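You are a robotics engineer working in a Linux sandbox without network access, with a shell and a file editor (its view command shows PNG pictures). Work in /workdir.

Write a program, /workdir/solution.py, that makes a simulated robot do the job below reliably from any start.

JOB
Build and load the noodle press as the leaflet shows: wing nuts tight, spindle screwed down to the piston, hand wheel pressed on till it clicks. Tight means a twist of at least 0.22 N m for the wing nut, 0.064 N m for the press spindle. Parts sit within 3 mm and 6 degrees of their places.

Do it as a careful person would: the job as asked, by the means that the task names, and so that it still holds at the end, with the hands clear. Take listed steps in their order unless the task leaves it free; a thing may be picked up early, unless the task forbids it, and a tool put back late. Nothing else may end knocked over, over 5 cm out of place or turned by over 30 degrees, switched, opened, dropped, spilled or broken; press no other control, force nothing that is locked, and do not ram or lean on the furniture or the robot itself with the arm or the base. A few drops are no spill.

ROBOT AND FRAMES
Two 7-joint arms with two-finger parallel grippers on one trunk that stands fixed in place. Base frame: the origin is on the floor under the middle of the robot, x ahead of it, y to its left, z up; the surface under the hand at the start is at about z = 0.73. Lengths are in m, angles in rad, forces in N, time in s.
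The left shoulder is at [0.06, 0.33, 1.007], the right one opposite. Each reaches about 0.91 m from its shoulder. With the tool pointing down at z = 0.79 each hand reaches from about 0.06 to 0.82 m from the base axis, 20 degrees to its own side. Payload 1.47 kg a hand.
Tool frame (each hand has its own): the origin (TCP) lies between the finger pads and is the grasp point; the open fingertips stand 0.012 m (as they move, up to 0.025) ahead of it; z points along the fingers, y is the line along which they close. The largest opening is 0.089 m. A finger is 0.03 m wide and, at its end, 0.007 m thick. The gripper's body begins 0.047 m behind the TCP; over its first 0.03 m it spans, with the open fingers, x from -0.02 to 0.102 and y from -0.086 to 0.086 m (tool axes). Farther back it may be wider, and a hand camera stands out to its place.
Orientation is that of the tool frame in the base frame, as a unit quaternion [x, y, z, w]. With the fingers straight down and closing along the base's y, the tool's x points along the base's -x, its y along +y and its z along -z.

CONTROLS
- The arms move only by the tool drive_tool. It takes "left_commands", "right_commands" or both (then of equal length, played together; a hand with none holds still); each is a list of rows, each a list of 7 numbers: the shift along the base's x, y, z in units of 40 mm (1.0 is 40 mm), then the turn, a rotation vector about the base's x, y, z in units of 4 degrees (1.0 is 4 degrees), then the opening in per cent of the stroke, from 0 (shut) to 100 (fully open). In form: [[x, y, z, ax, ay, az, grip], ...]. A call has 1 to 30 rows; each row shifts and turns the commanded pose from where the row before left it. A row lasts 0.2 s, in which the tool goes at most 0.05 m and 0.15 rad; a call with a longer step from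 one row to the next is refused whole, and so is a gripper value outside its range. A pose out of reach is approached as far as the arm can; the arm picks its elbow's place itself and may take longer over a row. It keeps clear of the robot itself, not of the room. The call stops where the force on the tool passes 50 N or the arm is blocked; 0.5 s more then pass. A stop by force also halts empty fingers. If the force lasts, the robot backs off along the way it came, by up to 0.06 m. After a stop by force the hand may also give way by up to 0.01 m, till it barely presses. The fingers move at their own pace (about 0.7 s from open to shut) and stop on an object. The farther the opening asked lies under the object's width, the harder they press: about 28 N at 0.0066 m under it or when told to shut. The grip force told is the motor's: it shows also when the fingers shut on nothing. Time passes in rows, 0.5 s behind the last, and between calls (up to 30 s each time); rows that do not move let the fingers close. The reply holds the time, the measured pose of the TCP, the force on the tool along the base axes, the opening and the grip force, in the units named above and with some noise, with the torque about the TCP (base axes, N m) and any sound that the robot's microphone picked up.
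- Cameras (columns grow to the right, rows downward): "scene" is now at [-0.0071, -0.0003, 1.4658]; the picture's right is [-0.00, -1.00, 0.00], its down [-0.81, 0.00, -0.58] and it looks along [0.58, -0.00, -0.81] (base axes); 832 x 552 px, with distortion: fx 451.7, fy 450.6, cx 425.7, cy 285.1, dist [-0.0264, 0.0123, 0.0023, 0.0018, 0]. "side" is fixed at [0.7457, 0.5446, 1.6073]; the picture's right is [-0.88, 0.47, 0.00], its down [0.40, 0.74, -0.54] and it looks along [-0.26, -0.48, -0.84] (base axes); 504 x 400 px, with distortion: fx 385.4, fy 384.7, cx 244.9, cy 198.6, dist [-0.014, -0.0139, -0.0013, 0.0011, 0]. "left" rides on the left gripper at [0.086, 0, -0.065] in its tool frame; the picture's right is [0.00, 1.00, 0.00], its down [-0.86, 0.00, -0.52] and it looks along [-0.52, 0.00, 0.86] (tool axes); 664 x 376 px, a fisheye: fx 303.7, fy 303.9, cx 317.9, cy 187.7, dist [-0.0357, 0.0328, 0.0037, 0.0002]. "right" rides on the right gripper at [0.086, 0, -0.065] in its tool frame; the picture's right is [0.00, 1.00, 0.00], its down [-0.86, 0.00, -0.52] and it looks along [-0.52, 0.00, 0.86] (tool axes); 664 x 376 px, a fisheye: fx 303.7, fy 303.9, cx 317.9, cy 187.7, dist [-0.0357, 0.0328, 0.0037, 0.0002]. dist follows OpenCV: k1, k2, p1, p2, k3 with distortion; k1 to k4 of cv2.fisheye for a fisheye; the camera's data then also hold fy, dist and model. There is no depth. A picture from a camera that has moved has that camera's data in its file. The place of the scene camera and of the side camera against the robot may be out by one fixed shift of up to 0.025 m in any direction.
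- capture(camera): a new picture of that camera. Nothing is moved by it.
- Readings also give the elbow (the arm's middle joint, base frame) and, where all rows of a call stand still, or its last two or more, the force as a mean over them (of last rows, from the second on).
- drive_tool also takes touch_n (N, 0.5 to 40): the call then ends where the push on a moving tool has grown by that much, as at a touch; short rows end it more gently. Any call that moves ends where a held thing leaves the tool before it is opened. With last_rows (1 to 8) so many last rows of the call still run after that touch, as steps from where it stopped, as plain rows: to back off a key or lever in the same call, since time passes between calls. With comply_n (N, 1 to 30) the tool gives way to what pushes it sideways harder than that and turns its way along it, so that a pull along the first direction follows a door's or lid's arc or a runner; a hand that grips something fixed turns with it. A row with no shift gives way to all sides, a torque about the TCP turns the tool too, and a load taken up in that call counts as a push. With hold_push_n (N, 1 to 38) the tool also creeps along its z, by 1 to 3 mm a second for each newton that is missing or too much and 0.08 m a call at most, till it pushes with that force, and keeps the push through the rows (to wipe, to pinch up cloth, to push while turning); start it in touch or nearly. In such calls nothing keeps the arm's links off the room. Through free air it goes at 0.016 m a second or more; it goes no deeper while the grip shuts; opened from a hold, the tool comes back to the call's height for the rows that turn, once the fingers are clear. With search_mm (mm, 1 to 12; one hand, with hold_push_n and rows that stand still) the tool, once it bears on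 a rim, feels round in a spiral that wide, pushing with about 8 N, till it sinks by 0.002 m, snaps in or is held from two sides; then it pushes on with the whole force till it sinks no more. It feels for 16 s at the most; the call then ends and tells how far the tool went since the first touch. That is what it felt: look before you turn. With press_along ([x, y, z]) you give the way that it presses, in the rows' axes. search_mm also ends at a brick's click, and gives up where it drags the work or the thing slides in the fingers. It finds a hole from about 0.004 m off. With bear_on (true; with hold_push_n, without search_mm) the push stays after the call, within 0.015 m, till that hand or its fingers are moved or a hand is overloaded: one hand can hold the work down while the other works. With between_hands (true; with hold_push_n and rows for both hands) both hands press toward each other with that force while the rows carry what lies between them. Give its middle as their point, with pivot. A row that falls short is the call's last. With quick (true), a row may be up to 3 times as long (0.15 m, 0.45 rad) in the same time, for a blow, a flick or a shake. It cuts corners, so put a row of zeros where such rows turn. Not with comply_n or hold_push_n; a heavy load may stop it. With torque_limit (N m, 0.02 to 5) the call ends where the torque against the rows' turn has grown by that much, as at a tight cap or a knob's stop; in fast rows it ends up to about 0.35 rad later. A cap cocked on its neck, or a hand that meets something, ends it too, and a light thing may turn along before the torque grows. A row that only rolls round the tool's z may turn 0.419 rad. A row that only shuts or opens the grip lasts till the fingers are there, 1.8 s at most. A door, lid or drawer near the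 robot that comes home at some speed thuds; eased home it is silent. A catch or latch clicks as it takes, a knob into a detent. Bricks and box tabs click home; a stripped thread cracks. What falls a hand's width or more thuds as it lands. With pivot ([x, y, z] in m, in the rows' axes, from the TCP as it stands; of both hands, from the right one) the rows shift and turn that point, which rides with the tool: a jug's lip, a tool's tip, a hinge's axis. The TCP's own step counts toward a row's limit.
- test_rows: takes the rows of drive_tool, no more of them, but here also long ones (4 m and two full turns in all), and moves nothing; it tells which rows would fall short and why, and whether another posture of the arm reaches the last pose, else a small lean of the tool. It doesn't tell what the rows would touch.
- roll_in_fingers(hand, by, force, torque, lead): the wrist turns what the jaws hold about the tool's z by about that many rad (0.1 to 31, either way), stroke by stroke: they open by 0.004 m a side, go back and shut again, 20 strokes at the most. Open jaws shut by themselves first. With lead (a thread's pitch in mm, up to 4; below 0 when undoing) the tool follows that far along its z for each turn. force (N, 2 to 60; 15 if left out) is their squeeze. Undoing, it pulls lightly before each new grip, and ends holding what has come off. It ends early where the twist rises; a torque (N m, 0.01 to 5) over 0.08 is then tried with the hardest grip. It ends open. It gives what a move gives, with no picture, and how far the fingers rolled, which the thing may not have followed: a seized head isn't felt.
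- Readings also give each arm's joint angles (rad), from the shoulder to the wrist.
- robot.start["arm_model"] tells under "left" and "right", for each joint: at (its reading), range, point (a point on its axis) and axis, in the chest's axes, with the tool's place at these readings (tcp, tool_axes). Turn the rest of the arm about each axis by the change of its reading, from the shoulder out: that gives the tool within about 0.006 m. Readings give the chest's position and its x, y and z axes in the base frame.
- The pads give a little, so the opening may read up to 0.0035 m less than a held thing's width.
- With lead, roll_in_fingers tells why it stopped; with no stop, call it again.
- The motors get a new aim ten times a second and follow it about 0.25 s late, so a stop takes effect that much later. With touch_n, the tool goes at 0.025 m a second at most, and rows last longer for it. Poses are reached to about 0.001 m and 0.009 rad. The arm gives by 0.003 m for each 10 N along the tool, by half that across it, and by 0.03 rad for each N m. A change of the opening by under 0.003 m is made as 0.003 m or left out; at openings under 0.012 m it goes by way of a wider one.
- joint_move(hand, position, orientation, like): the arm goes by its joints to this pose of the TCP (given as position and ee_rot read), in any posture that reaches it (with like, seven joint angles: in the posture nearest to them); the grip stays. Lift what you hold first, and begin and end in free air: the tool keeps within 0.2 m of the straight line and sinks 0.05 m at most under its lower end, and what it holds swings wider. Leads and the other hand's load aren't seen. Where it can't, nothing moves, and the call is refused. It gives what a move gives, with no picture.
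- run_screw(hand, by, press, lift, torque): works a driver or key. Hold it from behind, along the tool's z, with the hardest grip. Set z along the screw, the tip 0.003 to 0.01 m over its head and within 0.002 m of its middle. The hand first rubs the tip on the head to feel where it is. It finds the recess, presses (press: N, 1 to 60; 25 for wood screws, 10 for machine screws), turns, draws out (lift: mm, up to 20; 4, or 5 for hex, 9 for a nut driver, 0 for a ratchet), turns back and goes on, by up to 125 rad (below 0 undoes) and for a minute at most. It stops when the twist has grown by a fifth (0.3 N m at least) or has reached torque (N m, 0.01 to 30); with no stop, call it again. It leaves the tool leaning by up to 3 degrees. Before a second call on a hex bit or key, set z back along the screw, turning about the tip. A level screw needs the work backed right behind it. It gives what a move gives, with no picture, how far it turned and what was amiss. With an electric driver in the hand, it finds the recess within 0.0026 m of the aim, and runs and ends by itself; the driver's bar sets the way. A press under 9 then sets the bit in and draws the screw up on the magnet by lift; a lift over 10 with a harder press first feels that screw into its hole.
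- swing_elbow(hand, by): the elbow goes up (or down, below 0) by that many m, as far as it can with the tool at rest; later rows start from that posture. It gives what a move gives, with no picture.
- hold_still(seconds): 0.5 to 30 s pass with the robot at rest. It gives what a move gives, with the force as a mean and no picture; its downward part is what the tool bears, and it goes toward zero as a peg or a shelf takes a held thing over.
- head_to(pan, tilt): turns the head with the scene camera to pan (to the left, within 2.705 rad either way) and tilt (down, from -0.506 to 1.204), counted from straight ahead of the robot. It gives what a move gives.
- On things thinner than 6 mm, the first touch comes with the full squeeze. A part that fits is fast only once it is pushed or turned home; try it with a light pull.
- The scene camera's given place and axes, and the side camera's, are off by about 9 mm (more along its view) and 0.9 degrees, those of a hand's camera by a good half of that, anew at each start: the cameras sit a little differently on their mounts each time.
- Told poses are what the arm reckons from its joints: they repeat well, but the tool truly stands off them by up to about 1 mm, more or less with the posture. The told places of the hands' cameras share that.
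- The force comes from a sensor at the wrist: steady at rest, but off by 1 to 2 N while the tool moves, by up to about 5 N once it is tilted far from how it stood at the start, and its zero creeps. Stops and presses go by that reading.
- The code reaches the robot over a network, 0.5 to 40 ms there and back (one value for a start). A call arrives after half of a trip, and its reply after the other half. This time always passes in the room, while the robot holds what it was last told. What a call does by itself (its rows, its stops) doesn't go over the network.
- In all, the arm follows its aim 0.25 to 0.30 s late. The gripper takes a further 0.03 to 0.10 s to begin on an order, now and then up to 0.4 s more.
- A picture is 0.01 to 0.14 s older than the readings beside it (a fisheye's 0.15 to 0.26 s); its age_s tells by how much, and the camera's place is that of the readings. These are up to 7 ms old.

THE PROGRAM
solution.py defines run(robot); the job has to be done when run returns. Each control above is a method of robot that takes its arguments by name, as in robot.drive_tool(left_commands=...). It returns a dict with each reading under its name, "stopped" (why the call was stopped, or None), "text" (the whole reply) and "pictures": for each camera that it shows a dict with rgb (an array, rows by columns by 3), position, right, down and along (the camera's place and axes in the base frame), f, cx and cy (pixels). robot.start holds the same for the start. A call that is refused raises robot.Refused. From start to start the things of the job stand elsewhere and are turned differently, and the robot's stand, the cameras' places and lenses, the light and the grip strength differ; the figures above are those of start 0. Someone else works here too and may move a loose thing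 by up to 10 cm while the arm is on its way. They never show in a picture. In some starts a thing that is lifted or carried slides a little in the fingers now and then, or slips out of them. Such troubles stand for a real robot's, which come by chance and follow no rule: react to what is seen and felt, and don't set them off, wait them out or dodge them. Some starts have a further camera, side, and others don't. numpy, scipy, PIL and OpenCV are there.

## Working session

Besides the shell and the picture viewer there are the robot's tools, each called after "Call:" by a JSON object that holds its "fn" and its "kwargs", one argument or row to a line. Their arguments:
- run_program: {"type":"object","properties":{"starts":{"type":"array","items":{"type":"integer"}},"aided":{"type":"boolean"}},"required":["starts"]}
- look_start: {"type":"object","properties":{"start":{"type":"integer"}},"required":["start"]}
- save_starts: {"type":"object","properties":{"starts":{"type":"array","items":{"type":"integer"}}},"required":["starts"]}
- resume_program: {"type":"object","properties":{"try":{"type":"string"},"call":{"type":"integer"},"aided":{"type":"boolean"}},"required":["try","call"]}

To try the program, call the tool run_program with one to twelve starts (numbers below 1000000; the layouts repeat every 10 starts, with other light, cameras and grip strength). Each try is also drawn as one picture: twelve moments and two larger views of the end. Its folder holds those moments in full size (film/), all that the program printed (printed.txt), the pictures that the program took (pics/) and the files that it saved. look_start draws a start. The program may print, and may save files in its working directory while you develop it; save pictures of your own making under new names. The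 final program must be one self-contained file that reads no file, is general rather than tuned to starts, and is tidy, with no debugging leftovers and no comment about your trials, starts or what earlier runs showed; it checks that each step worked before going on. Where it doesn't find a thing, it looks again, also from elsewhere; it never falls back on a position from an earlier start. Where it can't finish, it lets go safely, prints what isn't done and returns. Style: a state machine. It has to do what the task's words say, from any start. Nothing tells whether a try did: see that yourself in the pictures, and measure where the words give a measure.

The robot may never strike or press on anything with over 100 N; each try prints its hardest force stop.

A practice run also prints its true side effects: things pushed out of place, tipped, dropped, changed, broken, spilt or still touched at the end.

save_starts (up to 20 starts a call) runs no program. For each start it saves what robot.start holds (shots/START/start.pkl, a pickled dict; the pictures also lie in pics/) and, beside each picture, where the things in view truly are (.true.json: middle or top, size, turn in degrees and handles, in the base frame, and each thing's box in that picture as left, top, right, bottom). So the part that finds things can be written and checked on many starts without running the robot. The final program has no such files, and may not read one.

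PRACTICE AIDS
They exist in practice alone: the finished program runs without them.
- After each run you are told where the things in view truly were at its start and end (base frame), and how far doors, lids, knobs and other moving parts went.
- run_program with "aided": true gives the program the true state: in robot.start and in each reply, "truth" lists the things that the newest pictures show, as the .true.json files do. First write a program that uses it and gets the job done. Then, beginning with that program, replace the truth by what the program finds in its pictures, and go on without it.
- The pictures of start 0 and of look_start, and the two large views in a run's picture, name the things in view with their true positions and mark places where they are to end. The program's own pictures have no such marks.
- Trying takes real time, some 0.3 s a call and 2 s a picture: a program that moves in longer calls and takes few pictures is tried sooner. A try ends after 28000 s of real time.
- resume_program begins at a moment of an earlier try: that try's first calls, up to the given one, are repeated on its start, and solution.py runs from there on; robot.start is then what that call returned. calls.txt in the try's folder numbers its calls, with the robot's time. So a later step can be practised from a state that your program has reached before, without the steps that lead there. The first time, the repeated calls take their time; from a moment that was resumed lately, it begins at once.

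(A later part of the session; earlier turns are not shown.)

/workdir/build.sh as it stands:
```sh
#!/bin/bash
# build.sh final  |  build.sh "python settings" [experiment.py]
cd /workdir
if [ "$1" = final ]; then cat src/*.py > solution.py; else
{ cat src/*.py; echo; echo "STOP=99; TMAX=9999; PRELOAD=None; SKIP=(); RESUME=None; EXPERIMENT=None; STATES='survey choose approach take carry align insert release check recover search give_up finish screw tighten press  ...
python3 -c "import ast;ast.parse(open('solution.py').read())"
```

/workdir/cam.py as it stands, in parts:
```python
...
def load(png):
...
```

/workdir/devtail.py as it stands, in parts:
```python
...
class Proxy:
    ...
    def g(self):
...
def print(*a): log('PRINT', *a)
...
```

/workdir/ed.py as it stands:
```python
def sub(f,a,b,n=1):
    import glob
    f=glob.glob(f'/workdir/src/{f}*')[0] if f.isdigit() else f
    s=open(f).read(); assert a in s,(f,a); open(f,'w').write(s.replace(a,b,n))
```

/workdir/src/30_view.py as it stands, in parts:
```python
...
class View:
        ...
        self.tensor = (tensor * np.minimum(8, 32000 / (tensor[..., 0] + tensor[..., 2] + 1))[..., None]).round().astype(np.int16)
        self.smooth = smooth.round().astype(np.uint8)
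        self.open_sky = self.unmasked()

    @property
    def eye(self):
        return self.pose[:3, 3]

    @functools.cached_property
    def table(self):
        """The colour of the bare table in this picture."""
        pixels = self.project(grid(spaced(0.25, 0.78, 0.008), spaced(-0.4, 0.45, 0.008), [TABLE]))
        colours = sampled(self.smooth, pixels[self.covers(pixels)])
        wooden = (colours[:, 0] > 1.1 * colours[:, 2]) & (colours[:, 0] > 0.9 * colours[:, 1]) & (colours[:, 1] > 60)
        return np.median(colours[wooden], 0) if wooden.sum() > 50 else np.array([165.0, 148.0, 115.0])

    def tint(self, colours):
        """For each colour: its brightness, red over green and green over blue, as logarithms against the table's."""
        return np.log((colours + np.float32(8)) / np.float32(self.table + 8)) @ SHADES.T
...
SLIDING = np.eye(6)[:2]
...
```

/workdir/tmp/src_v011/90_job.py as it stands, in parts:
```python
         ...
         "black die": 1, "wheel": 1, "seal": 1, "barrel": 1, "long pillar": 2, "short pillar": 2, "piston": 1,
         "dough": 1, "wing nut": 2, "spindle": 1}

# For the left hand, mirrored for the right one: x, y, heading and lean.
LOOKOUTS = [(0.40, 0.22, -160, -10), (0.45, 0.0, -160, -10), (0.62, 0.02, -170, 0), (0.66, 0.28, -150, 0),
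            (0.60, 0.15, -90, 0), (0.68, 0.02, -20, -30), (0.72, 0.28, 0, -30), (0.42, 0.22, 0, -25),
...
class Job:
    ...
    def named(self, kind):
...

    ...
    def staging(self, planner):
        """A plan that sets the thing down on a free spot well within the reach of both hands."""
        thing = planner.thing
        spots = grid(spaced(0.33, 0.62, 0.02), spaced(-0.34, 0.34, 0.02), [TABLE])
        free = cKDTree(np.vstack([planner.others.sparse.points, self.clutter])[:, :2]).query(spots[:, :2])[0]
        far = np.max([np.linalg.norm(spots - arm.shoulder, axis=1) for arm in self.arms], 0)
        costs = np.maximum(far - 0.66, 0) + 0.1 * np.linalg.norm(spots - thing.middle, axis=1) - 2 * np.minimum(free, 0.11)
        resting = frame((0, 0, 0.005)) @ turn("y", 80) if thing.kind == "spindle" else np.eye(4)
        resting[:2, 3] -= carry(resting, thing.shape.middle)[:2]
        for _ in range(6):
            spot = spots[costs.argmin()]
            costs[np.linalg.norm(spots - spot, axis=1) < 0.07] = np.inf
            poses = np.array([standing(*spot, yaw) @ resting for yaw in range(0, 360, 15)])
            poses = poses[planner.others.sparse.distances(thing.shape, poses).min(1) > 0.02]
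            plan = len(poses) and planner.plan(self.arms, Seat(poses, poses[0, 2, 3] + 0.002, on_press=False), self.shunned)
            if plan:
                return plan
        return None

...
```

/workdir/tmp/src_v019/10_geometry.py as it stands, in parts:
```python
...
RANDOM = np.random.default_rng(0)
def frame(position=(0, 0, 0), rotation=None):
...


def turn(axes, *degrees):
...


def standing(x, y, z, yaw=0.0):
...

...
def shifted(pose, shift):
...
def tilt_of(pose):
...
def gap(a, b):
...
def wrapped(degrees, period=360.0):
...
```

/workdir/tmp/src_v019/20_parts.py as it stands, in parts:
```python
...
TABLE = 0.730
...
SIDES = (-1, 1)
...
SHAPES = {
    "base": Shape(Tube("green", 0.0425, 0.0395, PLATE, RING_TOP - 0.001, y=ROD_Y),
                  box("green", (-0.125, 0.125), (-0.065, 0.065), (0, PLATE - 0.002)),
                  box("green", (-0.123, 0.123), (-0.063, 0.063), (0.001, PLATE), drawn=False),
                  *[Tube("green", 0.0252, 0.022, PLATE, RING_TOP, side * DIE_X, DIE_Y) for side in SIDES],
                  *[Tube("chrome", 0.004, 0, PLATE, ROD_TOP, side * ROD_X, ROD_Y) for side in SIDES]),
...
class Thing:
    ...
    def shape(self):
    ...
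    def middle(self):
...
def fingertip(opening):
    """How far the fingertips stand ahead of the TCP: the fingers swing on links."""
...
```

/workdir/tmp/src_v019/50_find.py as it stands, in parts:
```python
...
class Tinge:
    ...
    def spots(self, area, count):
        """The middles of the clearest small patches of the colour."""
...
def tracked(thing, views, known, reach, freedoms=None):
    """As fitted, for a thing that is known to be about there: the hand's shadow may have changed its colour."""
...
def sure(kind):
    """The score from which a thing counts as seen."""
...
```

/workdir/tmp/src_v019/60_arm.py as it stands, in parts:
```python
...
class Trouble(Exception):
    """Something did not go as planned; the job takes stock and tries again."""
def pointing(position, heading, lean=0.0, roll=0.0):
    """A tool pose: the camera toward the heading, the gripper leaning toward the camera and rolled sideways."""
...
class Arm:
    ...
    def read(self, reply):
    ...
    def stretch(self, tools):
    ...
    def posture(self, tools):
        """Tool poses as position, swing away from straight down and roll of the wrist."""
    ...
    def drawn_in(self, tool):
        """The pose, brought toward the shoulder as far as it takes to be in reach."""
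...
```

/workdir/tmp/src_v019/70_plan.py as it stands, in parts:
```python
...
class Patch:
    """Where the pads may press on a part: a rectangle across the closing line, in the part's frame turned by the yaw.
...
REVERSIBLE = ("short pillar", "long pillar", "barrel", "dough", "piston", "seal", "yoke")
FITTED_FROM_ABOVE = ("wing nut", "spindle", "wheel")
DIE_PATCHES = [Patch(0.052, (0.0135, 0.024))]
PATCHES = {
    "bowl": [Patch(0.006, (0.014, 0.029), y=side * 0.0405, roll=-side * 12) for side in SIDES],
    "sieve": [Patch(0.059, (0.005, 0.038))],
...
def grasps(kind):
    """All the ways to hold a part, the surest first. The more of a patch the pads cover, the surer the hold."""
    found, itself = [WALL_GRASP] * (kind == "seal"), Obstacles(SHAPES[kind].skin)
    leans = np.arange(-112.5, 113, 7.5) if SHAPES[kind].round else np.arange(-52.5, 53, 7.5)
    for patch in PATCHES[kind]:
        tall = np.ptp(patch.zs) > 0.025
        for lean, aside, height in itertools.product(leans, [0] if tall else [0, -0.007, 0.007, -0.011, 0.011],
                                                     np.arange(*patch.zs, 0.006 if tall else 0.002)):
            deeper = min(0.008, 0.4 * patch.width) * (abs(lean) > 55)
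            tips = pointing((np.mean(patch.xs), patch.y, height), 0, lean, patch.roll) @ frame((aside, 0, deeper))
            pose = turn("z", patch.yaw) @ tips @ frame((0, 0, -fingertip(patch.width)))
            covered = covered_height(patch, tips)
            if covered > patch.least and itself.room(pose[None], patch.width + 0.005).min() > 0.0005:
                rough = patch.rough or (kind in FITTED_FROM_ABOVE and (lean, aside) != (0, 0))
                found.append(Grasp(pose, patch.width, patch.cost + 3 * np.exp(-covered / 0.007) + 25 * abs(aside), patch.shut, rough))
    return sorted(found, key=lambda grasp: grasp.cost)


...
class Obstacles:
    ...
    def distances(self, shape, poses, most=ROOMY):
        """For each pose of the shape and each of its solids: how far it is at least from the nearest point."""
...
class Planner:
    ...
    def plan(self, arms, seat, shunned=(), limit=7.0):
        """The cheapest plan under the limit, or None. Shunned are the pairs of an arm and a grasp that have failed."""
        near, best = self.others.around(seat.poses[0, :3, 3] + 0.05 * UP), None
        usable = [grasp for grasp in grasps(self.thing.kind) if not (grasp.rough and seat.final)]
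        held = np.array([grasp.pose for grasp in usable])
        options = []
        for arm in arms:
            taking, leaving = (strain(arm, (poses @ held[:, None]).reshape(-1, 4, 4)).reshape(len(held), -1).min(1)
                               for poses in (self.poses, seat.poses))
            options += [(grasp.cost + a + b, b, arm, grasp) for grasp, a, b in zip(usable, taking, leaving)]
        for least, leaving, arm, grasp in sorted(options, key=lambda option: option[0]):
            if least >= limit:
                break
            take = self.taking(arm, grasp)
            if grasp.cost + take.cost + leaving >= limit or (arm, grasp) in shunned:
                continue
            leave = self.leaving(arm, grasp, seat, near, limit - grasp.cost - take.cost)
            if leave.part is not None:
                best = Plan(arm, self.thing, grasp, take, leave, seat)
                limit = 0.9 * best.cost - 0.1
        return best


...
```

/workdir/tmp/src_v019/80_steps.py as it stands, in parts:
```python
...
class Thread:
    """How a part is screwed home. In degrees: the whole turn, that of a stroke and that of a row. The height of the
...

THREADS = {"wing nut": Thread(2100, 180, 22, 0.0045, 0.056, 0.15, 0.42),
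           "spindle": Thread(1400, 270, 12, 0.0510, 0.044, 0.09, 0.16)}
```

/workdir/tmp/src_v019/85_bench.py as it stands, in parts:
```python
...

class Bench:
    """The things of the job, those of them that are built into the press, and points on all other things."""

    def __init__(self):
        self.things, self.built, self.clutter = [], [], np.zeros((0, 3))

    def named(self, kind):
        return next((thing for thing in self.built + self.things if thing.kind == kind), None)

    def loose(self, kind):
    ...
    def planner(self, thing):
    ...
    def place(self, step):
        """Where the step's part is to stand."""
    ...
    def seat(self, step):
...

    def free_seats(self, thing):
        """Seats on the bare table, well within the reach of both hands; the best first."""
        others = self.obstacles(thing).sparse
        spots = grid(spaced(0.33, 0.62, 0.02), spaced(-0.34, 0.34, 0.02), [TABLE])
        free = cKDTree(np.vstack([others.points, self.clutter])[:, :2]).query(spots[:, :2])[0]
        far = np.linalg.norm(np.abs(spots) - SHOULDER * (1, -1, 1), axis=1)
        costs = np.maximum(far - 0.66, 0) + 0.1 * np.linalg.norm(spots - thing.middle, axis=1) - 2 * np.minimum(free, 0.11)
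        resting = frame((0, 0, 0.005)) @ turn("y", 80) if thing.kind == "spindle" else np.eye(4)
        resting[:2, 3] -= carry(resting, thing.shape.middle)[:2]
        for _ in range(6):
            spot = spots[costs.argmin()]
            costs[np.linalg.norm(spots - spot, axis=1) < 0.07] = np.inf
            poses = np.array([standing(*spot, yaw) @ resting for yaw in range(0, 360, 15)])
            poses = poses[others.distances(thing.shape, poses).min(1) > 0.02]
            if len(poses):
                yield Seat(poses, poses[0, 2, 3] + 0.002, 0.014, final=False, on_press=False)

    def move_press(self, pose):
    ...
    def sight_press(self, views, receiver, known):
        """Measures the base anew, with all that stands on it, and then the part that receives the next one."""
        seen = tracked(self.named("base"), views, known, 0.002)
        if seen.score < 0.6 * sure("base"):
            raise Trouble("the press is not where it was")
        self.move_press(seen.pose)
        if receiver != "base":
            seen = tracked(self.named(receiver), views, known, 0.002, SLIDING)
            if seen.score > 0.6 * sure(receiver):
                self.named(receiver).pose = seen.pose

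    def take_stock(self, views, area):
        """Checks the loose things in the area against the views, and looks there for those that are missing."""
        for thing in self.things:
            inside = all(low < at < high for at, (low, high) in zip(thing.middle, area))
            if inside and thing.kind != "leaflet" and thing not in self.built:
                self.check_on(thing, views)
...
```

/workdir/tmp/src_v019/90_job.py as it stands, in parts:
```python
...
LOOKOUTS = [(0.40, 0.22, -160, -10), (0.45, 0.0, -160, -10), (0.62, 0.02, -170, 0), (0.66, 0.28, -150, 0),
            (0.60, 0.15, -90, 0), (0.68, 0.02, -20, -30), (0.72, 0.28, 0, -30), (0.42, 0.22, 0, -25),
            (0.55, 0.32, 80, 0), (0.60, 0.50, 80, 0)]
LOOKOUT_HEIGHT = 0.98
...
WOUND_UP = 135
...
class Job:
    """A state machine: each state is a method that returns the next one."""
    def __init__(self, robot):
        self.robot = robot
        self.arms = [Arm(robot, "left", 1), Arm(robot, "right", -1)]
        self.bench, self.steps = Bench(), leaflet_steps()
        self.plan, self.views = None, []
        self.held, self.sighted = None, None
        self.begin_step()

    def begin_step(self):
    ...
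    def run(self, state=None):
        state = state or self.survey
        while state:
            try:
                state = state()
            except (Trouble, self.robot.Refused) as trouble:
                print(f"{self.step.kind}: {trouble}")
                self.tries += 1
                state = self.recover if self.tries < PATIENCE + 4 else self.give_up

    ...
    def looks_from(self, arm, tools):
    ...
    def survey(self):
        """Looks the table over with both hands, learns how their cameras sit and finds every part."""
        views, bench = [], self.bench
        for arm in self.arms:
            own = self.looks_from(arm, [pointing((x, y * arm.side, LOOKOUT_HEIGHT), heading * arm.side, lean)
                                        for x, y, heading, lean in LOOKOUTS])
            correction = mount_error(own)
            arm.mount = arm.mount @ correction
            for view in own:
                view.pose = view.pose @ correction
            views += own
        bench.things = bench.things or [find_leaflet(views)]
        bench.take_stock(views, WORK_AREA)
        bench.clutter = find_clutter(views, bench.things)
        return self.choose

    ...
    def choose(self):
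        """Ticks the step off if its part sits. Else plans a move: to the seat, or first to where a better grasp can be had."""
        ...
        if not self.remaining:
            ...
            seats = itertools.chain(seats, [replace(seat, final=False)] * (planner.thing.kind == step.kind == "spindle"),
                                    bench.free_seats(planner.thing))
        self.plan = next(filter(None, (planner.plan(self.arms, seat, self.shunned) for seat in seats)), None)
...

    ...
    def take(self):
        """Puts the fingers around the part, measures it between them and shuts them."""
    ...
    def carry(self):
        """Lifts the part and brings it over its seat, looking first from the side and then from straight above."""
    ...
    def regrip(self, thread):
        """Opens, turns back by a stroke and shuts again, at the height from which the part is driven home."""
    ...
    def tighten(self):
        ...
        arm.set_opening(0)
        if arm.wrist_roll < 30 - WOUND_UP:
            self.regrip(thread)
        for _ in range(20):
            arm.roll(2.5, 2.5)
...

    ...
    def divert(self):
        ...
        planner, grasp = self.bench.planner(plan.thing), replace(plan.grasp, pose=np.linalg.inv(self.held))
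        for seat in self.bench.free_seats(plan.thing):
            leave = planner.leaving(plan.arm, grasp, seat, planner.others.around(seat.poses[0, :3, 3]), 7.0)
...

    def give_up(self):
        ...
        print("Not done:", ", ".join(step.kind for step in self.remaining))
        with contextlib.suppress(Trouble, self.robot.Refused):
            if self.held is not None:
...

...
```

```bash
cd /workdir && cat > /tmp/e1.py <<'E'
from ed import sub
sub('85','''    def free_seats(self, thing):
        """Seats on the bare table, well within the reach of both hands; the best first."""
''','''    def free_seats(self, thing, tilts):
        """Seats on the bare table, well within the reach of both hands, for each of the tilts; the best first."""
''')
sub('85','''        resting = frame((0, 0, 0.005)) @ turn("y", 80) if thing.kind == "spindle" else np.eye(4)
        resting[:2, 3] -= carry(resting, thing.shape.middle)[:2]
        for _ in range(6):
            spot = spots[costs.argmin()]
            costs[np.linalg.norm(spots - spot, axis=1) < 0.07] = np.inf
            poses = np.array([standing(*spot, yaw) @ resting for yaw in range(0, 360, 15)])
            poses = poses[others.distances(thing.shape, poses).min(1) > 0.02]
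''','''        chosen = []
        for _ in range(6):
            chosen.append(spots[costs.argmin()])
            costs[np.linalg.norm(spots - chosen[-1], axis=1) < 0.07] = np.inf
        for tilt, spot in itertools.product([SPINDLE_AT_REST] if thing.kind == "spindle" else tilts, chosen):
            rests = [resting(thing.shape, tilt, spin) for spin in range(0, 360, 90 if tilt else 360)]
            poses = np.array([standing(*spot, yaw) @ rest for yaw in range(0, 360, 15) for rest in rests])
            poses = poses[others.distances(thing.shape, poses).min(1) > 0.02]
''')
sub('85','''class Bench:''','''def resting(shape, tilt, spin):
    """The pose in which the shape, spun about its own axis and tilted, touches a table under the origin."""
    pose = turn("YZ", tilt, spin)
    return shifted(pose, -np.r_[carry(pose, shape.middle)[:2], carry(pose, shape.skin)[:, 2].min()])


class Bench:''')
sub('85','''"spindle": 1}
''','''"spindle": 1}
SPINDLE_AT_REST = 80
TIPPING = (60, 90)
''')
sub('85','''        """Measures the base anew, with all that stands on it, and then the part that receives the next one."""
        seen = tracked(self.named("base"), views, known, 0.002)
        if seen.score < 0.6 * sure("base"):
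            raise Trouble("the press is not where it was")
        self.move_press(seen.pose)
        if receiver != "base":
            seen = tracked(self.named(receiver), views, known, 0.002, SLIDING)
            if seen.score > 0.6 * sure(receiver):
                self.named(receiver).pose = seen.pose
''','''        """Measures the base anew, with all that stands on it, and then the part that receives the next one.
        Where the base is out of sight, that part alone shows that the press has not moved."""
        base, receiver = self.named("base"), self.named(receiver)
        seen = tracked(base, views, known, 0.002)
        base_seen = seen.score > 0.6 * sure("base")
        if base_seen:
            self.move_press(seen.pose)
        if receiver is not base:
            seen = tracked(receiver, views, known, 0.002, SLIDING)
            if base_seen and seen.score > 0.6 * sure(receiver.kind):
                receiver.pose = seen.pose
        if not base_seen and seen.score < 0.6 * sure(receiver.kind):
            base.missing = True
            raise Trouble("the press is not where it was")
''')
sub('70','''@functools.cache
def grasps(kind):
''','''def overturned(thing):
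    return thing.kind not in REVERSIBLE and tilt_of(thing.pose) > 112


@functools.cache
def grasps(kind, from_below):
''')
sub('70','''    leans = np.arange(-112.5, 113, 7.5) if SHAPES[kind].round else np.arange(-52.5, 53, 7.5)
''','''    widest = 112.5 if SHAPES[kind].round and not from_below else 67.5 if from_below else 52.5
    leans = 180 * from_below + np.arange(-widest, widest + 1, 7.5)
''')
sub('70','''grasps(self.thing.kind) if''','''grasps(self.thing.kind, overturned(self.thing)) if''')
sub('70','''DIE_PATCHES = [Patch(0.052, (0.0135, 0.024))]''','''DIE_PATCHES = [Patch(0.052, (0.0135, 0.024)), Patch(0.041, (0.0, 0.011), cost=1.0, rough=True)]''')
sub('70','''roll=-side * 12) for side in SIDES],''','''roll=-side * 12) for side in SIDES] + [Patch(0.079, (0.003, 0.016), cost=1.0, rough=True)],''')
sub('90','''                                    bench.free_seats(planner.thing))''','''                                    bench.free_seats(planner.thing, (0, *TIPPING * overturned(planner.thing))))''')
sub('90','''self.bench.free_seats(plan.thing):''','''self.bench.free_seats(plan.thing, (0, *TIPPING)):''')
sub('90','''        if arm.wrist_roll < 30 - WOUND_UP:
            self.regrip(thread)
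        for _ in range(20):''','''        if arm.wrist_roll < 70 - WOUND_UP:
            self.regrip(thread)
        for _ in range(32):''')
sub('80','Thread(2100, 180, 22, 0.0045,','Thread(2100, 180, 22, 0.0035,')
sub('90','''        """Looks the table over with both hands, learns how their cameras sit and finds every part."""
        views, bench = [], self.bench
        for arm in self.arms:
            own = self.looks_from(arm, [pointing((x, y * arm.side, LOOKOUT_HEIGHT), heading * arm.side, lean)
                                        for x, y, heading, lean in LOOKOUTS])
''','''        """Looks the table over with both hands, learns how their cameras sit and finds every part.
        A later survey looks from other places."""
        views, bench = [], self.bench
        for arm in self.arms:
            strays = bool(bench.things) * RANDOM.uniform(-1, 1, np.shape(LOOKOUTS)) * (0.04, 0.05, 10, 8)
            own = self.looks_from(arm, [arm.drawn_in(pointing((x, y * arm.side, LOOKOUT_HEIGHT), heading * arm.side, lean))
                                        for x, y, heading, lean in LOOKOUTS + strays])
''')
sub('90','''except (Trouble, self.robot.Refused) as trouble:''','''except self.faults as trouble:''')
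sub('90','''        self.robot = robot
        self.arms''','''        self.robot = robot
        self.faults = (Trouble, robot.Refused, ValueError, IndexError, cv2.error)
        self.arms''')
s=open('src/90_job.py').read().replace('contextlib.suppress(Trouble, self.robot.Refused)','contextlib.suppress(*self.faults)')
open('src/90_job.py','w').write(s)
E
PYTHONPATH=$PYTHONPATH:/workdir python3 /tmp/e1.py; sed -n 25,125p src/50_find.py; cat t9.py
```

```text
        total, weights = 0, 0.05
        for view in self.views:
            pixels = view.project(points)
            flat = sampled(view.smooth, pixels)
            dx, dy = (cv2.Sobel(flat, cv2.CV_32F, *order, scale=1 / 8) for order in ((0, 1), (1, 0)))
            xx, xy, yy = (np.einsum("ijk,ijk->ij", a, b) for a, b in ((dx, dx), (dx, dy), (dy, dy)))
            noise = (0.025 * (flat.sum(2) / 3 + 40)) ** 2
            weight = view.covers(pixels) * view.nearness(points, 0.25)
            total, weights = total + weight * (xx - yy + 2j * xy) / (xx + yy + 3 * noise), weights + weight
        return total / weights

    def circles(self, tube, floor, count):
        """The likeliest places of the tube's top face."""
        plane = self.plane(floor + tube.high)
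        span = int(tube.outer / CHART_STEP) + 3
        offsets = (np.arange(-span, span + 1)[:, None] + 1j * np.arange(-span, span + 1)) * CHART_STEP
        band = sum(np.exp(-0.5 * ((abs(offsets) - r) / (0.5 * CHART_STEP)) ** 2) for r in (tube.outer, tube.inner) if r)
        kernel = band / band.sum() * np.exp(2j * np.angle(offsets))
        response = sum(cv2.filter2D(part(plane), -1, part(kernel)) for part in (np.real, np.imag))
        peaks = np.argwhere(response == cv2.dilate(response, np.ones((9, 9))))
        peaks = peaks[np.argsort(-response[tuple(peaks.T)])[:count]]
        return [np.array([self.xs[i], self.ys[j], floor]) for i, j in peaks]

    def headings(self, shape, place):
        """The shape with its first solid at the place, turned so that its top edges fit best."""
        poses = [standing(*place, yaw) @ frame(-shape.solids[0].centre) for yaw in np.arange(0, 360, 1.0)]
        edges = shape.fixed_edges[(shape.fixed_edges[:, 5] == 0) & (abs(shape.fixed_edges[:, 2] - EYE) < 0.003)]
        plane = self.plane(place[2] + EYE)

        def likeness(pose):
            i, j = np.round((carry(pose, edges[:, :3])[:, :2] - (self.xs[0], self.ys[0])) / CHART_STEP).astype(int).T
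            tangents = edges[:, 3:] @ pose[:2, :3].T @ (1, 1j)
            return -np.real(plane[i.clip(0, len(self.xs) - 1), j.clip(0, len(self.ys) - 1)] * tangents.conj() ** 2).sum()

        return max(poses, key=likeness)


def best_views(views, thing, count=6):
    points = thing.skin[::17]
    seeing = [view for view in views if view.covers(view.project(points)).mean() > 0.15]
    return sorted(seeing, key=lambda view: np.linalg.norm(view.eye - thing.middle))[:count]


def colour_match(thing, views, others=()):
    """How well the thing's main colour is shown where it is thought to be, from 0 to 1."""
    shape, colour = thing.shape, thing.shape.solids[0].colour
    points = thing.skin[shape.colours == colour]
    points = points[::1 + len(points) // 400]
    shown = []
    for view in views:
        pixels = view.project(points)
        seen = view.covers(pixels)
        for blocker in (thing, *others):
            seen[seen] = ~blocker.shape.hides(blocker.pose, points[seen], view.eye)
        shown.extend(view.tint(sampled(view.smooth, pixels)[seen]))
    return float(likeness(np.median(shown, 0), colour)) if len(shown) > 5 else 0.0


def lines(ring, cup, view):
    """Whether the view shows the ring's colour rather than the cup's where the ring should lie in it."""
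    points = ring.skin[ring.shape.skin[:, 2] > ring.shape.high[2] - 0.0005]
    pixels = view.project(points)
    tints = view.tint(sampled(view.smooth, pixels)[view.covers(pixels) & ~cup.shape.hides(cup.pose, points, view.eye)])
    own, other = (likeness(tints, thing.shape.solids[0].colour) for thing in (ring, cup))
    return len(tints) > 10 and (own > other).mean() > 0.38


class Tinge:
    """Where the views show one colour that the known things do not account for."""

    def __init__(self, views, colour, known):
        def alike(solid):
            return likeness(np.array(TINTS[solid.colour][0]), colour) > 0.1

        self.views = views
        self.maps = [as_bytes(likeness(view.tint(view.smooth), colour) * open_sky, open_sky)
                     for view in views for open_sky in [view.open_sky * (1 - view.outline(known, alike))]]

    def at(self, points):
        points, total = np.float32(points), np.tile(np.float32((0, 0.03)), (len(points), 1))
        for view, shown in zip(self.views, self.maps):
            total += view.nearness(points, 0.3)[:, None] * sampled(shown, view.project(points)) / 255
        return (total[:, 0] / total[:, 1]) ** 2

    def spots(self, area, count):
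        """The middles of the clearest small patches of the colour."""
        axes = [np.arange(*span, 0.004) for span in area] + [TABLE + np.array([0.01, 0.025, 0.04])]
        points = grid(*axes).reshape(*map(len, axes), 3)
        tinge = self.at(points.reshape(-1, 3)).reshape(points.shape[:3])
        contrast = cv2.GaussianBlur(tinge, (0, 0), 1.5) - 1.5 * cv2.GaussianBlur(tinge, (0, 0), 8)
        best = contrast.max(2)
        peaks = np.argwhere(best == cv2.dilate(best, np.ones((11, 11))))
        return [points[i, j, 0] for i, j in peaks[np.argsort(-best[tuple(peaks.T)])[:count]]]

    def pose_near(self, shape, spot, upright):
        """The pose near the spot in which the shape is filled with the colour and the air around it is not."""
        span, step = shape.radius + 0.03, 0.002
        axes = [np.arange(c - span, c + span, step) for c in spot[:2]] + [np.arange(TABLE - step, TABLE + 0.08, step)]
        volume = self.at(grid(*axes)).reshape(*map(len, axes))
        inside, around = (RANDOM.permutation(points)[:80] - shape.middle for points in (shape.skin, shape.halo))
        probes, signs = np.vstack([0.85 * inside, around]), np.r_[np.ones(len(inside)), -0.6 * np.ones(len(around))]
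from vis import *
np.set_printoptions(precision=1,suppress=True)
class R:
    start=pickle.load(open('shots/0/start.pkl','rb')); start.setdefault('text',''); Refused=KeyError
def desc(arm,t):
    p=arm.posture(t); return f"sw{np.degrees(np.linalg.norm(p[3:6])):.0f} r{np.degrees(p[6]):.0f} s{arm.stretch(t):.3f}"
only=[a for a in sys.argv[1:] if not a.isdigit()]
for i in [int(a) for a in sys.argv[1:] if a.isdigit()]:
    d=pickle.load(open(f'tmp/pre_{i}.pkl','rb')); J=Job(R); B=J.bench; B.things=[Thing(k,p) for k,p in d['things']]; B.clutter=d['clutter']
    while J.remaining:
        t0=time.time(); st=J.step
        try:
            if only and not any(o in st.kind for o in only) and J.tries==0 and not any(J.sits(t,0.002) for t in B.loose(st.kind)): raise Trouble('skip')
            s=J.choose()
            if not J.plan: continue
            p=J.plan; g=p.grasp.pose; tip=carry(g,(0,0,fingertip(p.grasp.width))); z=g[:3,2]
            print(f"{i} {p.thing.kind:12s} {'F' if p.seat.final else 'P' if p.seat.on_press else 'S'} {p.arm.name[0]} {p.cost:.1f} ({p.grasp.cost:.1f} {p.take.cost:.1f} {p.leave.cost:.1f}) w{p.grasp.width*1e3:.0f} lean {np.degrees(np.arctan2(-z[0],-z[2])):.0f}/{np.degrees(np.arcsin(z[1])):.0f} tip {(tip*1e3).round()} drop {p.leave.drop*1e3:.0f} | {desc(p.arm,p.take.part@g)} | {desc(p.arm,p.leave.part@g)} {time.time()-t0:.0f}s",flush=True)
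            p.thing.pose=p.leave.part
            if p.seat.final: p.thing.pose=shifted(p.leave.part,-st.catch*UP); J.fastened=True
        except Trouble as e:
            th=min(B.loose(st.kind),key=lambda t:gap(t.pose,B.place(st)))
            if str(e)!='skip': print(i,st.kind,'NONE',e,th.middle.round(3).tolist(),round(tilt_of(th.pose)),f'{time.time()-t0:.0f}s',flush=True)
            th.pose=B.place(st); J.fastened=True; J.tries=1
```

```bash
cd /workdir && cat > t20.py <<'E'
# t20.py layouts : plans for overturned parts
from vis import *
np.set_printoptions(precision=1,suppress=True)
class R:
    start=pickle.load(open('shots/0/start.pkl','rb')); start.setdefault('text',''); Refused=KeyError
def desc(arm,t):
    p=arm.posture(t); return f"sw{np.degrees(np.linalg.norm(p[3:6])):.0f} r{np.degrees(p[6]):.0f} s{arm.stretch(t):.3f}"
only=[a for a in sys.argv[1:] if not a.isdigit()] or ['bowl','copper die','sieve','brass die','wing nut','wheel']
for i in [int(a) for a in sys.argv[1:] if a.isdigit()]:
    d=pickle.load(open(f'tmp/pre_{i}.pkl','rb')); J=Job(R); B=J.bench; B.things=[Thing(k,p) for k,p in d['things']]; B.clutter=d['clutter']
    done=set()
    while J.remaining:
        st=J.step; th=min(B.loose(st.kind),key=lambda t:gap(t.pose,B.place(st)))
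        if st.kind in only and st.kind not in done:
            done.add(st.kind)
            th.pose=standing(*th.middle[:2],TABLE,37*i)@resting(th.shape,180,0)
            for k in range(3):
                t0=time.time()
                try: J.choose()
                except Trouble as e: print(i,st.kind,'NONE',th.middle.round(3).tolist(),round(tilt_of(th.pose)),f'{time.time()-t0:.0f}s',flush=True); break
                p=J.plan; g=p.grasp.pose; tip=carry(g,(0,0,fingertip(p.grasp.width))); z=g[:3,2]
                print(f"{i} {p.thing.kind:10s} tilt {tilt_of(p.thing.pose):.0f}->{tilt_of(p.leave.part):.0f} {'F' if p.seat.final else 'P' if p.seat.on_press else 'S'} {p.arm.name[0]} {p.cost:.1f} ({p.grasp.cost:.1f} {p.take.cost:.1f} {p.leave.cost:.1f}) w{p.grasp.width*1e3:.0f} lean {np.degrees(np.arctan2(-z[0],-z[2])):.0f} tip {(tip*1e3).round()} drop {p.leave.drop*1e3:.0f} | {desc(p.arm,p.take.part@g)} | {desc(p.arm,p.leave.part@g)} {time.time()-t0:.0f}s",flush=True)
                if p.seat.final: break
                p.thing.pose=p.leave.part
        th.pose=B.place(st); B.built.append(th); J.begin_step()
E
export OMP_NUM_THREADS=1 OPENBLAS_NUM_THREADS=1; (timeout 500 python3 t20.py 0 3 > tmp/o1 2>&1 & timeout 500 python3 t20.py 6 9 > tmp/o2 2>&1; wait); cat tmp/o1 tmp/o2
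```

```text
Traceback (most recent call last):
  File "/workdir/t20.py", line 19, in <module>
    try: J.choose()
         ~~~~~~~~^^
  File "<string>", line 1746, in choose
TypeError: can't multiply sequence by non-int of type 'numpy.bool'
Traceback (most recent call last):
  File "/workdir/t20.py", line 19, in <module>
    try: J.choose()
         ~~~~~~~~^^
  File "<string>", line 1746, in choose
TypeError: can't multiply sequence by non-int of type 'numpy.bool'
```

```bash
cd /workdir && cat > /tmp/e1.py <<'E'
from ed import sub
sub('85','TIPPING = (60, 90)','ANY_TILT = (0, 60, 90)')
sub('90','(0, *TIPPING * overturned(planner.thing))','ANY_TILT if overturned(planner.thing) else (0,)')
sub('90','(0, *TIPPING)','ANY_TILT')
E
PYTHONPATH=$PYTHONPATH:/workdir python3 /tmp/e1.py; export OMP_NUM_THREADS=1 OPENBLAS_NUM_THREADS=1; (timeout 500 python3 t20.py 0 3 > tmp/o1 2>&1 & timeout 500 python3 t20.py 6 9 > tmp/o2 2>&1; wait); cat tmp/o1 tmp/o2
```

```text
Traceback (most recent call last):
  File "/workdir/t20.py", line 19, in <module>
    try: J.choose()
         ~~~~~~~~^^
  File "<string>", line 1747, in choose
  File "<string>", line 1747, in <genexpr>
  File "<string>", line 1348, in plan
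  File "<string>", line 1348, in <genexpr>
ValueError: matmul: Input operand 1 has a mismatch in its core dimension 0, with gufunc signature (n?,k),(k,m?)->(n?,m?) (size 0 is different from 4)
Traceback (most recent call last):
  File "/workdir/t20.py", line 19, in <module>
    try: J.choose()
         ~~~~~~~~^^
  File "<string>", line 1747, in choose
  File "<string>", line 1747, in <genexpr>
  File "<string>", line 1348, in plan
  File "<string>", line 1348, in <genexpr>
ValueError: matmul: Input operand 1 has a mismatch in its core dimension 0, with gufunc signature (n?,k),(k,m?)->(n?,m?) (size 0 is different from 4)
```

```bash
cd /workdir && cat > /tmp/e1.py <<'E'
from ed import sub
sub('70','''        held = np.array([grasp.pose for grasp in usable])
''','''        if not usable:
            return None
        held = np.array([grasp.pose for grasp in usable])
''')
sub('70','rough = patch.rough or (kind','rough = patch.rough or from_below or (kind')
sub('70','''    widest = 112.5 if SHAPES[kind].round and not from_below else 67.5 if from_below else 52.5
    leans = 180 * from_below + np.arange(-widest, widest + 1, 7.5)
''','''    leans = np.arange(*((112.5, 248) if from_below else (-112.5, 113) if SHAPES[kind].round else (-52.5, 53)), 7.5)
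''')
sub('70','''* (abs(lean) > 55)''','''* (55 < abs(wrapped(lean)) < 125)''')
sub('70','''np.arange(*patch.zs, 0.006 if tall else 0.002)):''','''np.arange(*patch.zs[::-1 if from_below else 1], (-1) ** from_below * (0.006 if tall else 0.002))):''') if False else None
E
PYTHONPATH=$PYTHONPATH:/workdir python3 /tmp/e1.py; export OMP_NUM_THREADS=1 OPENBLAS_NUM_THREADS=1; (timeout 500 python3 t20.py 0 3 > tmp/o1 2>&1 & timeout 500 python3 t20.py 6 9 > tmp/o2 2>&1; wait); cat tmp/o1 tmp/o2
```

```text
0 bowl       tilt 180->60 S l 4.5 (2.3 0.6 1.7) w79 lean -135 tip [8. 0. 5.] drop 10 | sw45 r-135 s0.349 | sw75 r57 s0.363 2s
0 bowl       tilt 60->0 F r 1.7 (0.8 0.5 0.4) w6 lean 30 tip [-10.  40.  19.] drop 0 | sw28 r135 s0.428 | sw32 r-144 s0.403 1s
0 copper die tilt 180->90 S r 3.0 (2.1 0.7 0.2) w41 lean 120 tip [-10.  -0.  -2.] drop 0 | sw60 r-87 s0.366 | sw30 r-73 s0.378 2s
0 copper die tilt 90->0 F r 2.8 (0.7 1.0 1.2) w52 lean -68 tip [ 7. -0. 20.] drop 0 | sw27 r68 s0.317 | sw67 r91 s0.335 4s
0 sieve      tilt 180->60 S l 2.2 (0.1 1.0 1.1) w59 lean 112 tip [-7. -0. 14.] drop 10 | sw67 r-70 s0.322 | sw52 r52 s0.292 0s
0 sieve      tilt 60->0 F r 2.2 (0.4 1.3 0.4) w59 lean -0 tip [ 0.  0. 23.] drop 0 | sw60 r60 s0.410 | sw0 r2 s0.471 3s
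0 brass die  tilt 180->90 S r 3.2 (2.1 0.8 0.4) w41 lean 120 tip [-10.  -0.  -2.] drop 0 | sw60 r-122 s0.359 | sw30 r58 s0.267 1s
0 brass die  tilt 90->0 F r 2.5 (0.8 0.4 1.2) w52 lean -60 tip [10. -0. 24.] drop 3 | sw30 r-68 s0.238 | sw60 r70 s0.360 1s
0 wing nut   tilt 180->90 S r 2.3 (1.1 1.0 0.2) w18 lean 120 tip [-10.  -0.   1.] drop 0 | sw60 r-38 s0.259 | sw30 r-81 s0.390 3s
0 wing nut NONE [0.485, -0.14, 0.751] 90 1s
0 wheel      tilt 180->90 S r 2.6 (1.5 0.4 0.7) w58 lean -142 tip [9. 0. 3.] drop 0 | sw37 r-66 s0.292 | sw52 r123 s0.337 1s
0 wheel      tilt 90->0 S r 2.2 (0.6 0.3 1.2) w58 lean -60 tip [ 7. -0.  2.] drop 14 | sw30 r69 s0.286 | sw60 r124 s0.355 0s
0 wheel      tilt 0->0 F l 1.0 (0.8 0.2 0.0) w58 lean -0 tip [0. 0. 2.] drop 0 | sw0 r-1 s0.493 | sw0 r6 s0.459 0s
3 bowl       tilt 180->60 S l 4.1 (1.9 1.1 1.1) w79 lean 112 tip [-10.  -0.   2.] drop 14 | sw67 r-113 s0.331 | sw52 r55 s0.286 0s
3 bowl       tilt 60->0 F l 1.4 (0.7 0.6 0.1) w6 lean -0 tip [ 0. 40. 16.] drop 0 | sw48 r51 s0.260 | sw12 r29 s0.328 0s
3 copper die tilt 180->90 S l 3.3 (2.1 0.9 0.4) w41 lean 120 tip [-10.  -0.  -2.] drop 0 | sw60 r-29 s0.355 | sw30 r79 s0.530 1s
3 copper die tilt 90->0 F l 2.1 (0.7 0.4 1.0) w52 lean -60 tip [ 7. -0. 19.] drop 0 | sw33 r-68 s0.488 | sw60 r111 s0.392 0s
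3 sieve      tilt 180->60 S l 2.1 (0.1 1.0 1.0) w59 lean 112 tip [-7. -0. 14.] drop 10 | sw67 r-75 s0.320 | sw52 r-81 s0.504 0s
3 sieve      tilt 60->0 F l 2.5 (1.0 0.4 1.0) w59 lean -22 tip [ 0.  0. 29.] drop 0 | sw42 r36 s0.520 | sw22 r-62 s0.326 2s
3 brass die  tilt 180->90 S r 3.0 (2.1 0.7 0.2) w41 lean 120 tip [-10.  -0.  -2.] drop 0 | sw60 r-9 s0.374 | sw30 r-88 s0.400 1s
3 brass die  tilt 90->0 F l 2.6 (0.8 0.2 1.5) w52 lean 68 tip [-10.  -0.  25.] drop 3 | sw27 r-40 s0.460 | sw67 r98 s0.294 3s
3 wing nut   tilt 180->90 S r 1.8 (0.9 0.8 0.2) w18 lean 120 tip [-6. -0.  5.] drop 0 | sw60 r-103 s0.528 | sw30 r-89 s0.400 2s
3 wing nut NONE [0.485, -0.08, 0.751] 90 1s
3 wheel      tilt 180->90 S r 2.5 (1.5 0.3 0.7) w58 lean -142 tip [9. 0. 3.] drop 0 | sw37 r68 s0.321 | sw52 r-119 s0.330 1s
3 wheel      tilt 90->0 S r 2.2 (0.6 0.3 1.2) w58 lean -60 tip [ 7. -0.  2.] drop 14 | sw30 r-66 s0.301 | sw60 r-120 s0.348 0s
3 wheel      tilt 0->0 F l 1.0 (0.8 0.2 0.0) w58 lean -0 tip [0. 0. 2.] drop 0 | sw0 r-1 s0.520 | sw0 r-6 s0.432 0s
6 bowl       tilt 180->60 S l 4.1 (1.9 1.1 1.1) w79 lean 112 tip [-10.  -0.   2.] drop 14 | sw67 r-31 s0.295 | sw52 r55 s0.286 1s
6 bowl       tilt 60->0 F l 1.4 (0.7 0.6 0.1) w6 lean -0 tip [ 0. 40. 16.] drop 0 | sw48 r20 s0.302 | sw12 r130 s0.477 1s
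6 copper die tilt 180->90 S r 3.3 (2.1 1.0 0.3) w41 lean 120 tip [-10.  -0.  -2.] drop 0 | sw60 r116 s0.275 | sw30 r-78 s0.373 2s
6 copper die tilt 90->0 F r 2.2 (0.7 0.4 1.1) w52 lean -60 tip [ 7. -0. 19.] drop 0 | sw33 r58 s0.354 | sw60 r-104 s0.577 1s
6 sieve      tilt 180->60 S l 2.1 (0.1 1.0 1.0) w59 lean 112 tip [-7. -0. 14.] drop 10 | sw67 r83 s0.337 | sw52 r55 s0.284 0s
6 sieve      tilt 60->0 F l 2.0 (1.0 0.8 0.1) w59 lean -7 tip [ 0.  0. 29.] drop 0 | sw53 r-35 s0.303 | sw7 r-27 s0.523 2s
6 brass die  tilt 180->90 S r 3.2 (2.1 0.8 0.3) w41 lean 120 tip [-10.  -0.  -2.] drop 0 | sw60 r-120 s0.381 | sw30 r70 s0.290 1s
6 brass die  tilt 90->0 F r 2.4 (0.8 0.3 1.2) w52 lean -60 tip [10. -0. 24.] drop 3 | sw30 r-63 s0.309 | sw60 r-44 s0.386 1s
6 wing nut   tilt 180->90 S l 2.0 (0.9 0.9 0.2) w18 lean 120 tip [-6. -0.  5.] drop 0 | sw60 r115 s0.500 | sw30 r79 s0.442 4s
6 wing nut   tilt 90->0 S r 2.5 (1.2 0.8 0.6) w18 lean 38 tip [0. 0. 2.] drop 10 | sw52 r11 s0.226 | sw37 r74 s0.369 0s
6 wing nut   tilt 0->0 F l 1.2 (1.2 0.1 0.0) w18 lean -0 tip [0. 0. 2.] drop 0 | sw0 r5 s0.434 | sw0 r-3 s0.530 0s
6 wheel      tilt 180->90 S r 2.4 (1.5 0.3 0.6) w58 lean -142 tip [9. 0. 3.] drop 0 | sw37 r-78 s0.399 | sw52 r-118 s0.357 1s
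6 wheel      tilt 90->0 S r 2.1 (0.6 0.3 1.2) w58 lean -60 tip [ 7. -0.  2.] drop 14 | sw30 r-68 s0.322 | sw60 r-120 s0.374 0s
6 wheel      tilt 0->0 F r 0.9 (0.8 0.1 0.0) w58 lean -0 tip [0. 0. 2.] drop 0 | sw0 r3 s0.294 | sw0 r0 s0.576 0s
9 bowl       tilt 180->60 S l 4.1 (1.9 1.1 1.1) w79 lean 112 tip [-10.  -0.   2.] drop 14 | sw67 r123 s0.340 | sw52 r-57 s0.294 0s
9 bowl       tilt 60->0 F l 1.3 (0.7 0.6 0.0) w6 lean -0 tip [  0. -40.  16.] drop 0 | sw48 r-19 s0.317 | sw12 r-67 s0.462 0s
9 copper die tilt 180->90 S r 3.3 (2.1 0.8 0.4) w41 lean 120 tip [-10.  -0.  -2.] drop 0 | sw60 r-125 s0.366 | sw30 r67 s0.251 1s
9 copper die tilt 90->0 F r 2.1 (0.7 0.5 0.9) w52 lean -60 tip [ 7. -0. 19.] drop 0 | sw30 r-61 s0.268 | sw60 r-91 s0.517 0s
9 sieve      tilt 180->60 S l 2.0 (0.1 0.9 1.0) w59 lean 112 tip [-7. -0. 14.] drop 10 | sw67 r-79 s0.576 | sw52 r-57 s0.293 0s
9 sieve      tilt 60->0 F l 1.7 (0.4 0.8 0.4) w59 lean -0 tip [ 0.  0. 23.] drop 0 | sw60 r-86 s0.341 | sw0 r4 s0.552 1s
9 brass die  tilt 180->90 S r 3.1 (2.1 0.8 0.3) w41 lean 120 tip [-10.  -0.  -2.] drop 0 | sw60 r110 s0.381 | sw30 r70 s0.318 1s
9 brass die  tilt 90->0 F r 2.3 (0.8 0.3 1.2) w52 lean -60 tip [10. -0. 24.] drop 3 | sw30 r-66 s0.329 | sw60 r-46 s0.379 0s
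9 wing nut   tilt 180->90 S r 1.9 (0.9 0.7 0.3) w18 lean 120 tip [-6. -0.  7.] drop 0 | sw60 r-51 s0.366 | sw30 r72 s0.314 2s
9 wing nut   tilt 90->0 S r 2.5 (1.2 0.7 0.6) w18 lean 38 tip [0. 0. 2.] drop 10 | sw52 r121 s0.368 | sw37 r68 s0.327 0s
9 wing nut   tilt 0->0 F l 1.3 (1.2 0.2 0.0) w18 lean -0 tip [0. 0. 2.] drop 0 | sw0 r-4 s0.514 | sw0 r-4 s0.529 0s
9 wheel      tilt 180->90 S r 3.0 (1.5 0.9 0.6) w58 lean -142 tip [9. 0. 3.] drop 0 | sw37 r118 s0.512 | sw52 r-118 s0.357 1s
9 wheel      tilt 90->0 S r 2.1 (0.6 0.3 1.2) w58 lean -60 tip [ 7. -0.  2.] drop 14 | sw30 r-68 s0.322 | sw60 r-120 s0.374 0s
9 wheel      tilt 0->0 F r 0.9 (0.8 0.1 0.0) w58 lean -0 tip [0. 0. 2.] drop 0 | sw0 r3 s0.294 | sw0 r-1 s0.567 0s
```

```bash
cd /workdir && sed -i 's/ANY_TILT = (0, 60, 90)/ANY_TILT = (0, 60, 75, 90)/' src/85_bench.py && grep -a "^choose\|^PRINT\|found" runs/019_start29/log.txt | cut -c1-200 | head -20; export OMP_NUM_THREADS=1 OPENBLAS_NUM_THREADS=1; (timeout 500 python3 t20.py 0 3 "copper die" wheel > tmp/o1 2>&1 & timeout 500 python3 mock.py 6 > tmp/o2 2>&1; wait); cat tmp/o1 tmp/o2; ls runs/019_start29 runs/019_start25| head -30; grep -a "^choose\|^PRINT" runs/019_start25/log.txt | tail -22 | cut -c1-200
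```

```text
  found [('leaflet', '', [0.876, -0.02, 0.873], 0), ('base', '', [0.568, -0.02, 0.818], 0), ('stand', '', [0.736, -0.271, 0.75], 0), ('yoke', '', [0.692, -0.029, 0.736], 0), ('bridge', '', [0.764, -0.
choose [0] bowl #46
choose [0] bowl #67
choose [1] copper die #67
PRINT copper die: stopped in row 5 (left hand): the held thing left the tool; the commanded pose is now the measured one
  found [('copper die', '', [0.306, -0.232, 0.741], 178)] cpu 7.6
choose [1] copper die #95
PRINT copper die: no grasp reaches the part
  found [('leaflet', '', [0.876, -0.02, 0.873], 0), ('base', '', [0.569, -0.02, 0.818], 0), ('stand', '', [0.736, -0.271, 0.75], 0), ('yoke', '', [0.692, -0.029, 0.736], 0), ('bridge', '', [0.764, -0.
choose [1] copper die #142
PRINT copper die: no grasp reaches the part
  found [('leaflet', '', [0.876, -0.02, 0.873], 0), ('base', '', [0.568, -0.02, 0.818], 0), ('stand', '', [0.736, -0.271, 0.75], 0), ('yoke', '', [0.692, -0.029, 0.736], 0), ('bridge', '', [0.764, -0.
choose [1] copper die #188
PRINT copper die: no grasp reaches the part
  found [('leaflet', '', [0.876, -0.02, 0.873], 0), ('base', '', [0.568, -0.02, 0.818], 0), ('stand', '', [0.736, -0.271, 0.75], 0), ('yoke', '', [0.692, -0.029, 0.736], 0), ('bridge', '', [0.764, -0.
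choose [1] copper die #234
PRINT copper die: no grasp reaches the part
  found [('leaflet', '', [0.876, -0.02, 0.873], 0), ('base', '', [0.568, -0.02, 0.818], 0), ('stand', '', [0.736, -0.271, 0.75], 0), ('yoke', '', [0.692, -0.029, 0.736], 0), ('bridge', '', [0.764, -0.
choose [1] copper die #280
PRINT copper die: no grasp reaches the part
0 copper die tilt 180->75 S r 3.4 (2.1 0.7 0.6) w41 lean 120 tip [-10.  -0.  -2.] drop 6 | sw60 r-87 s0.366 | sw45 r-80 s0.351 1s
0 copper die tilt 75->0 F r 2.2 (0.7 0.5 1.0) w52 lean -60 tip [ 7. -0. 19.] drop 0 | sw20 r72 s0.444 | sw60 r89 s0.326 3s
0 wheel      tilt 180->75 S r 2.9 (1.5 0.8 0.6) w58 lean 120 tip [-12.  -0.  -2.] drop 3 | sw60 r123 s0.342 | sw45 r-60 s0.320 1s
0 wheel      tilt 75->0 S r 2.0 (0.6 0.2 1.1) w58 lean -60 tip [ 7. -0.  8.] drop 10 | sw15 r77 s0.268 | sw60 r124 s0.353 0s
0 wheel      tilt 0->0 F l 1.0 (0.8 0.2 0.0) w58 lean -0 tip [0. 0. 2.] drop 0 | sw0 r-1 s0.493 | sw0 r6 s0.459 0s
3 copper die tilt 180->75 S r 3.7 (2.1 0.9 0.7) w41 lean 120 tip [-10.  -0.  -2.] drop 6 | sw60 r-126 s0.282 | sw45 r59 s0.283 1s
3 copper die tilt 75->0 F r 2.2 (0.9 0.6 0.7) w52 lean -38 tip [ 0.  0. 14.] drop 0 | sw37 r-58 s0.282 | sw37 r85 s0.378 0s
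3 wheel      tilt 180->75 S r 2.9 (1.5 0.8 0.6) w58 lean 120 tip [-12.  -0.  -2.] drop 3 | sw60 r-120 s0.368 | sw45 r64 s0.315 1s
3 wheel      tilt 75->0 S r 2.1 (0.6 0.2 1.2) w58 lean -60 tip [ 7. -0.  2.] drop 14 | sw15 r-75 s0.278 | sw60 r-120 s0.348 0s
3 wheel      tilt 0->0 F l 1.0 (0.8 0.2 0.0) w58 lean -0 tip [0. 0. 2.] drop 0 | sw0 r-1 s0.520 | sw0 r-6 s0.432 0s
6 built 19 sim 1071 cpu 59
runs/019_start25:
calls.txt
dev.pkl
film
film.png
log.txt
pics
printed.txt
solution.py

runs/019_start29:
calls.txt
dev.pkl
film
film.png
log.txt
pics
printed.txt
solution.py
choose [14] bridge #444
choose [15] wing nut #444
choose [15] wing nut #556
choose [16] wing nut #556
choose [16] wing nut #634
choose [17] spindle #634
PRINT spindle: the press is not where it was
PRINT spindle: there is no spot to set the part down
PRINT spindle: there is no spot to set the part down
PRINT spindle: there is no spot to set the part down
PRINT spindle: there is no spot to set the part down
PRINT spindle: there is no spot to set the part down
PRINT spindle: there is no spot to set the part down
PRINT spindle: there is no spot to set the part down
PRINT spindle: there is no spot to set the part down
PRINT spindle: there is no spot to set the part down
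PRINT spindle: there is no spot to set the part down
PRINT spindle: there is no spot to set the part down
PRINT spindle: there is no spot to set the part down
PRINT spindle: there is no spot to set the part down
PRINT spindle: there is no spot to set the part down
PRINT Not done: spindle, wheel
```

```bash
cd /workdir && ./build.sh "STOP=3; TMAX=900; RESUME=['019_start29']"
```

```text
(no output)
```

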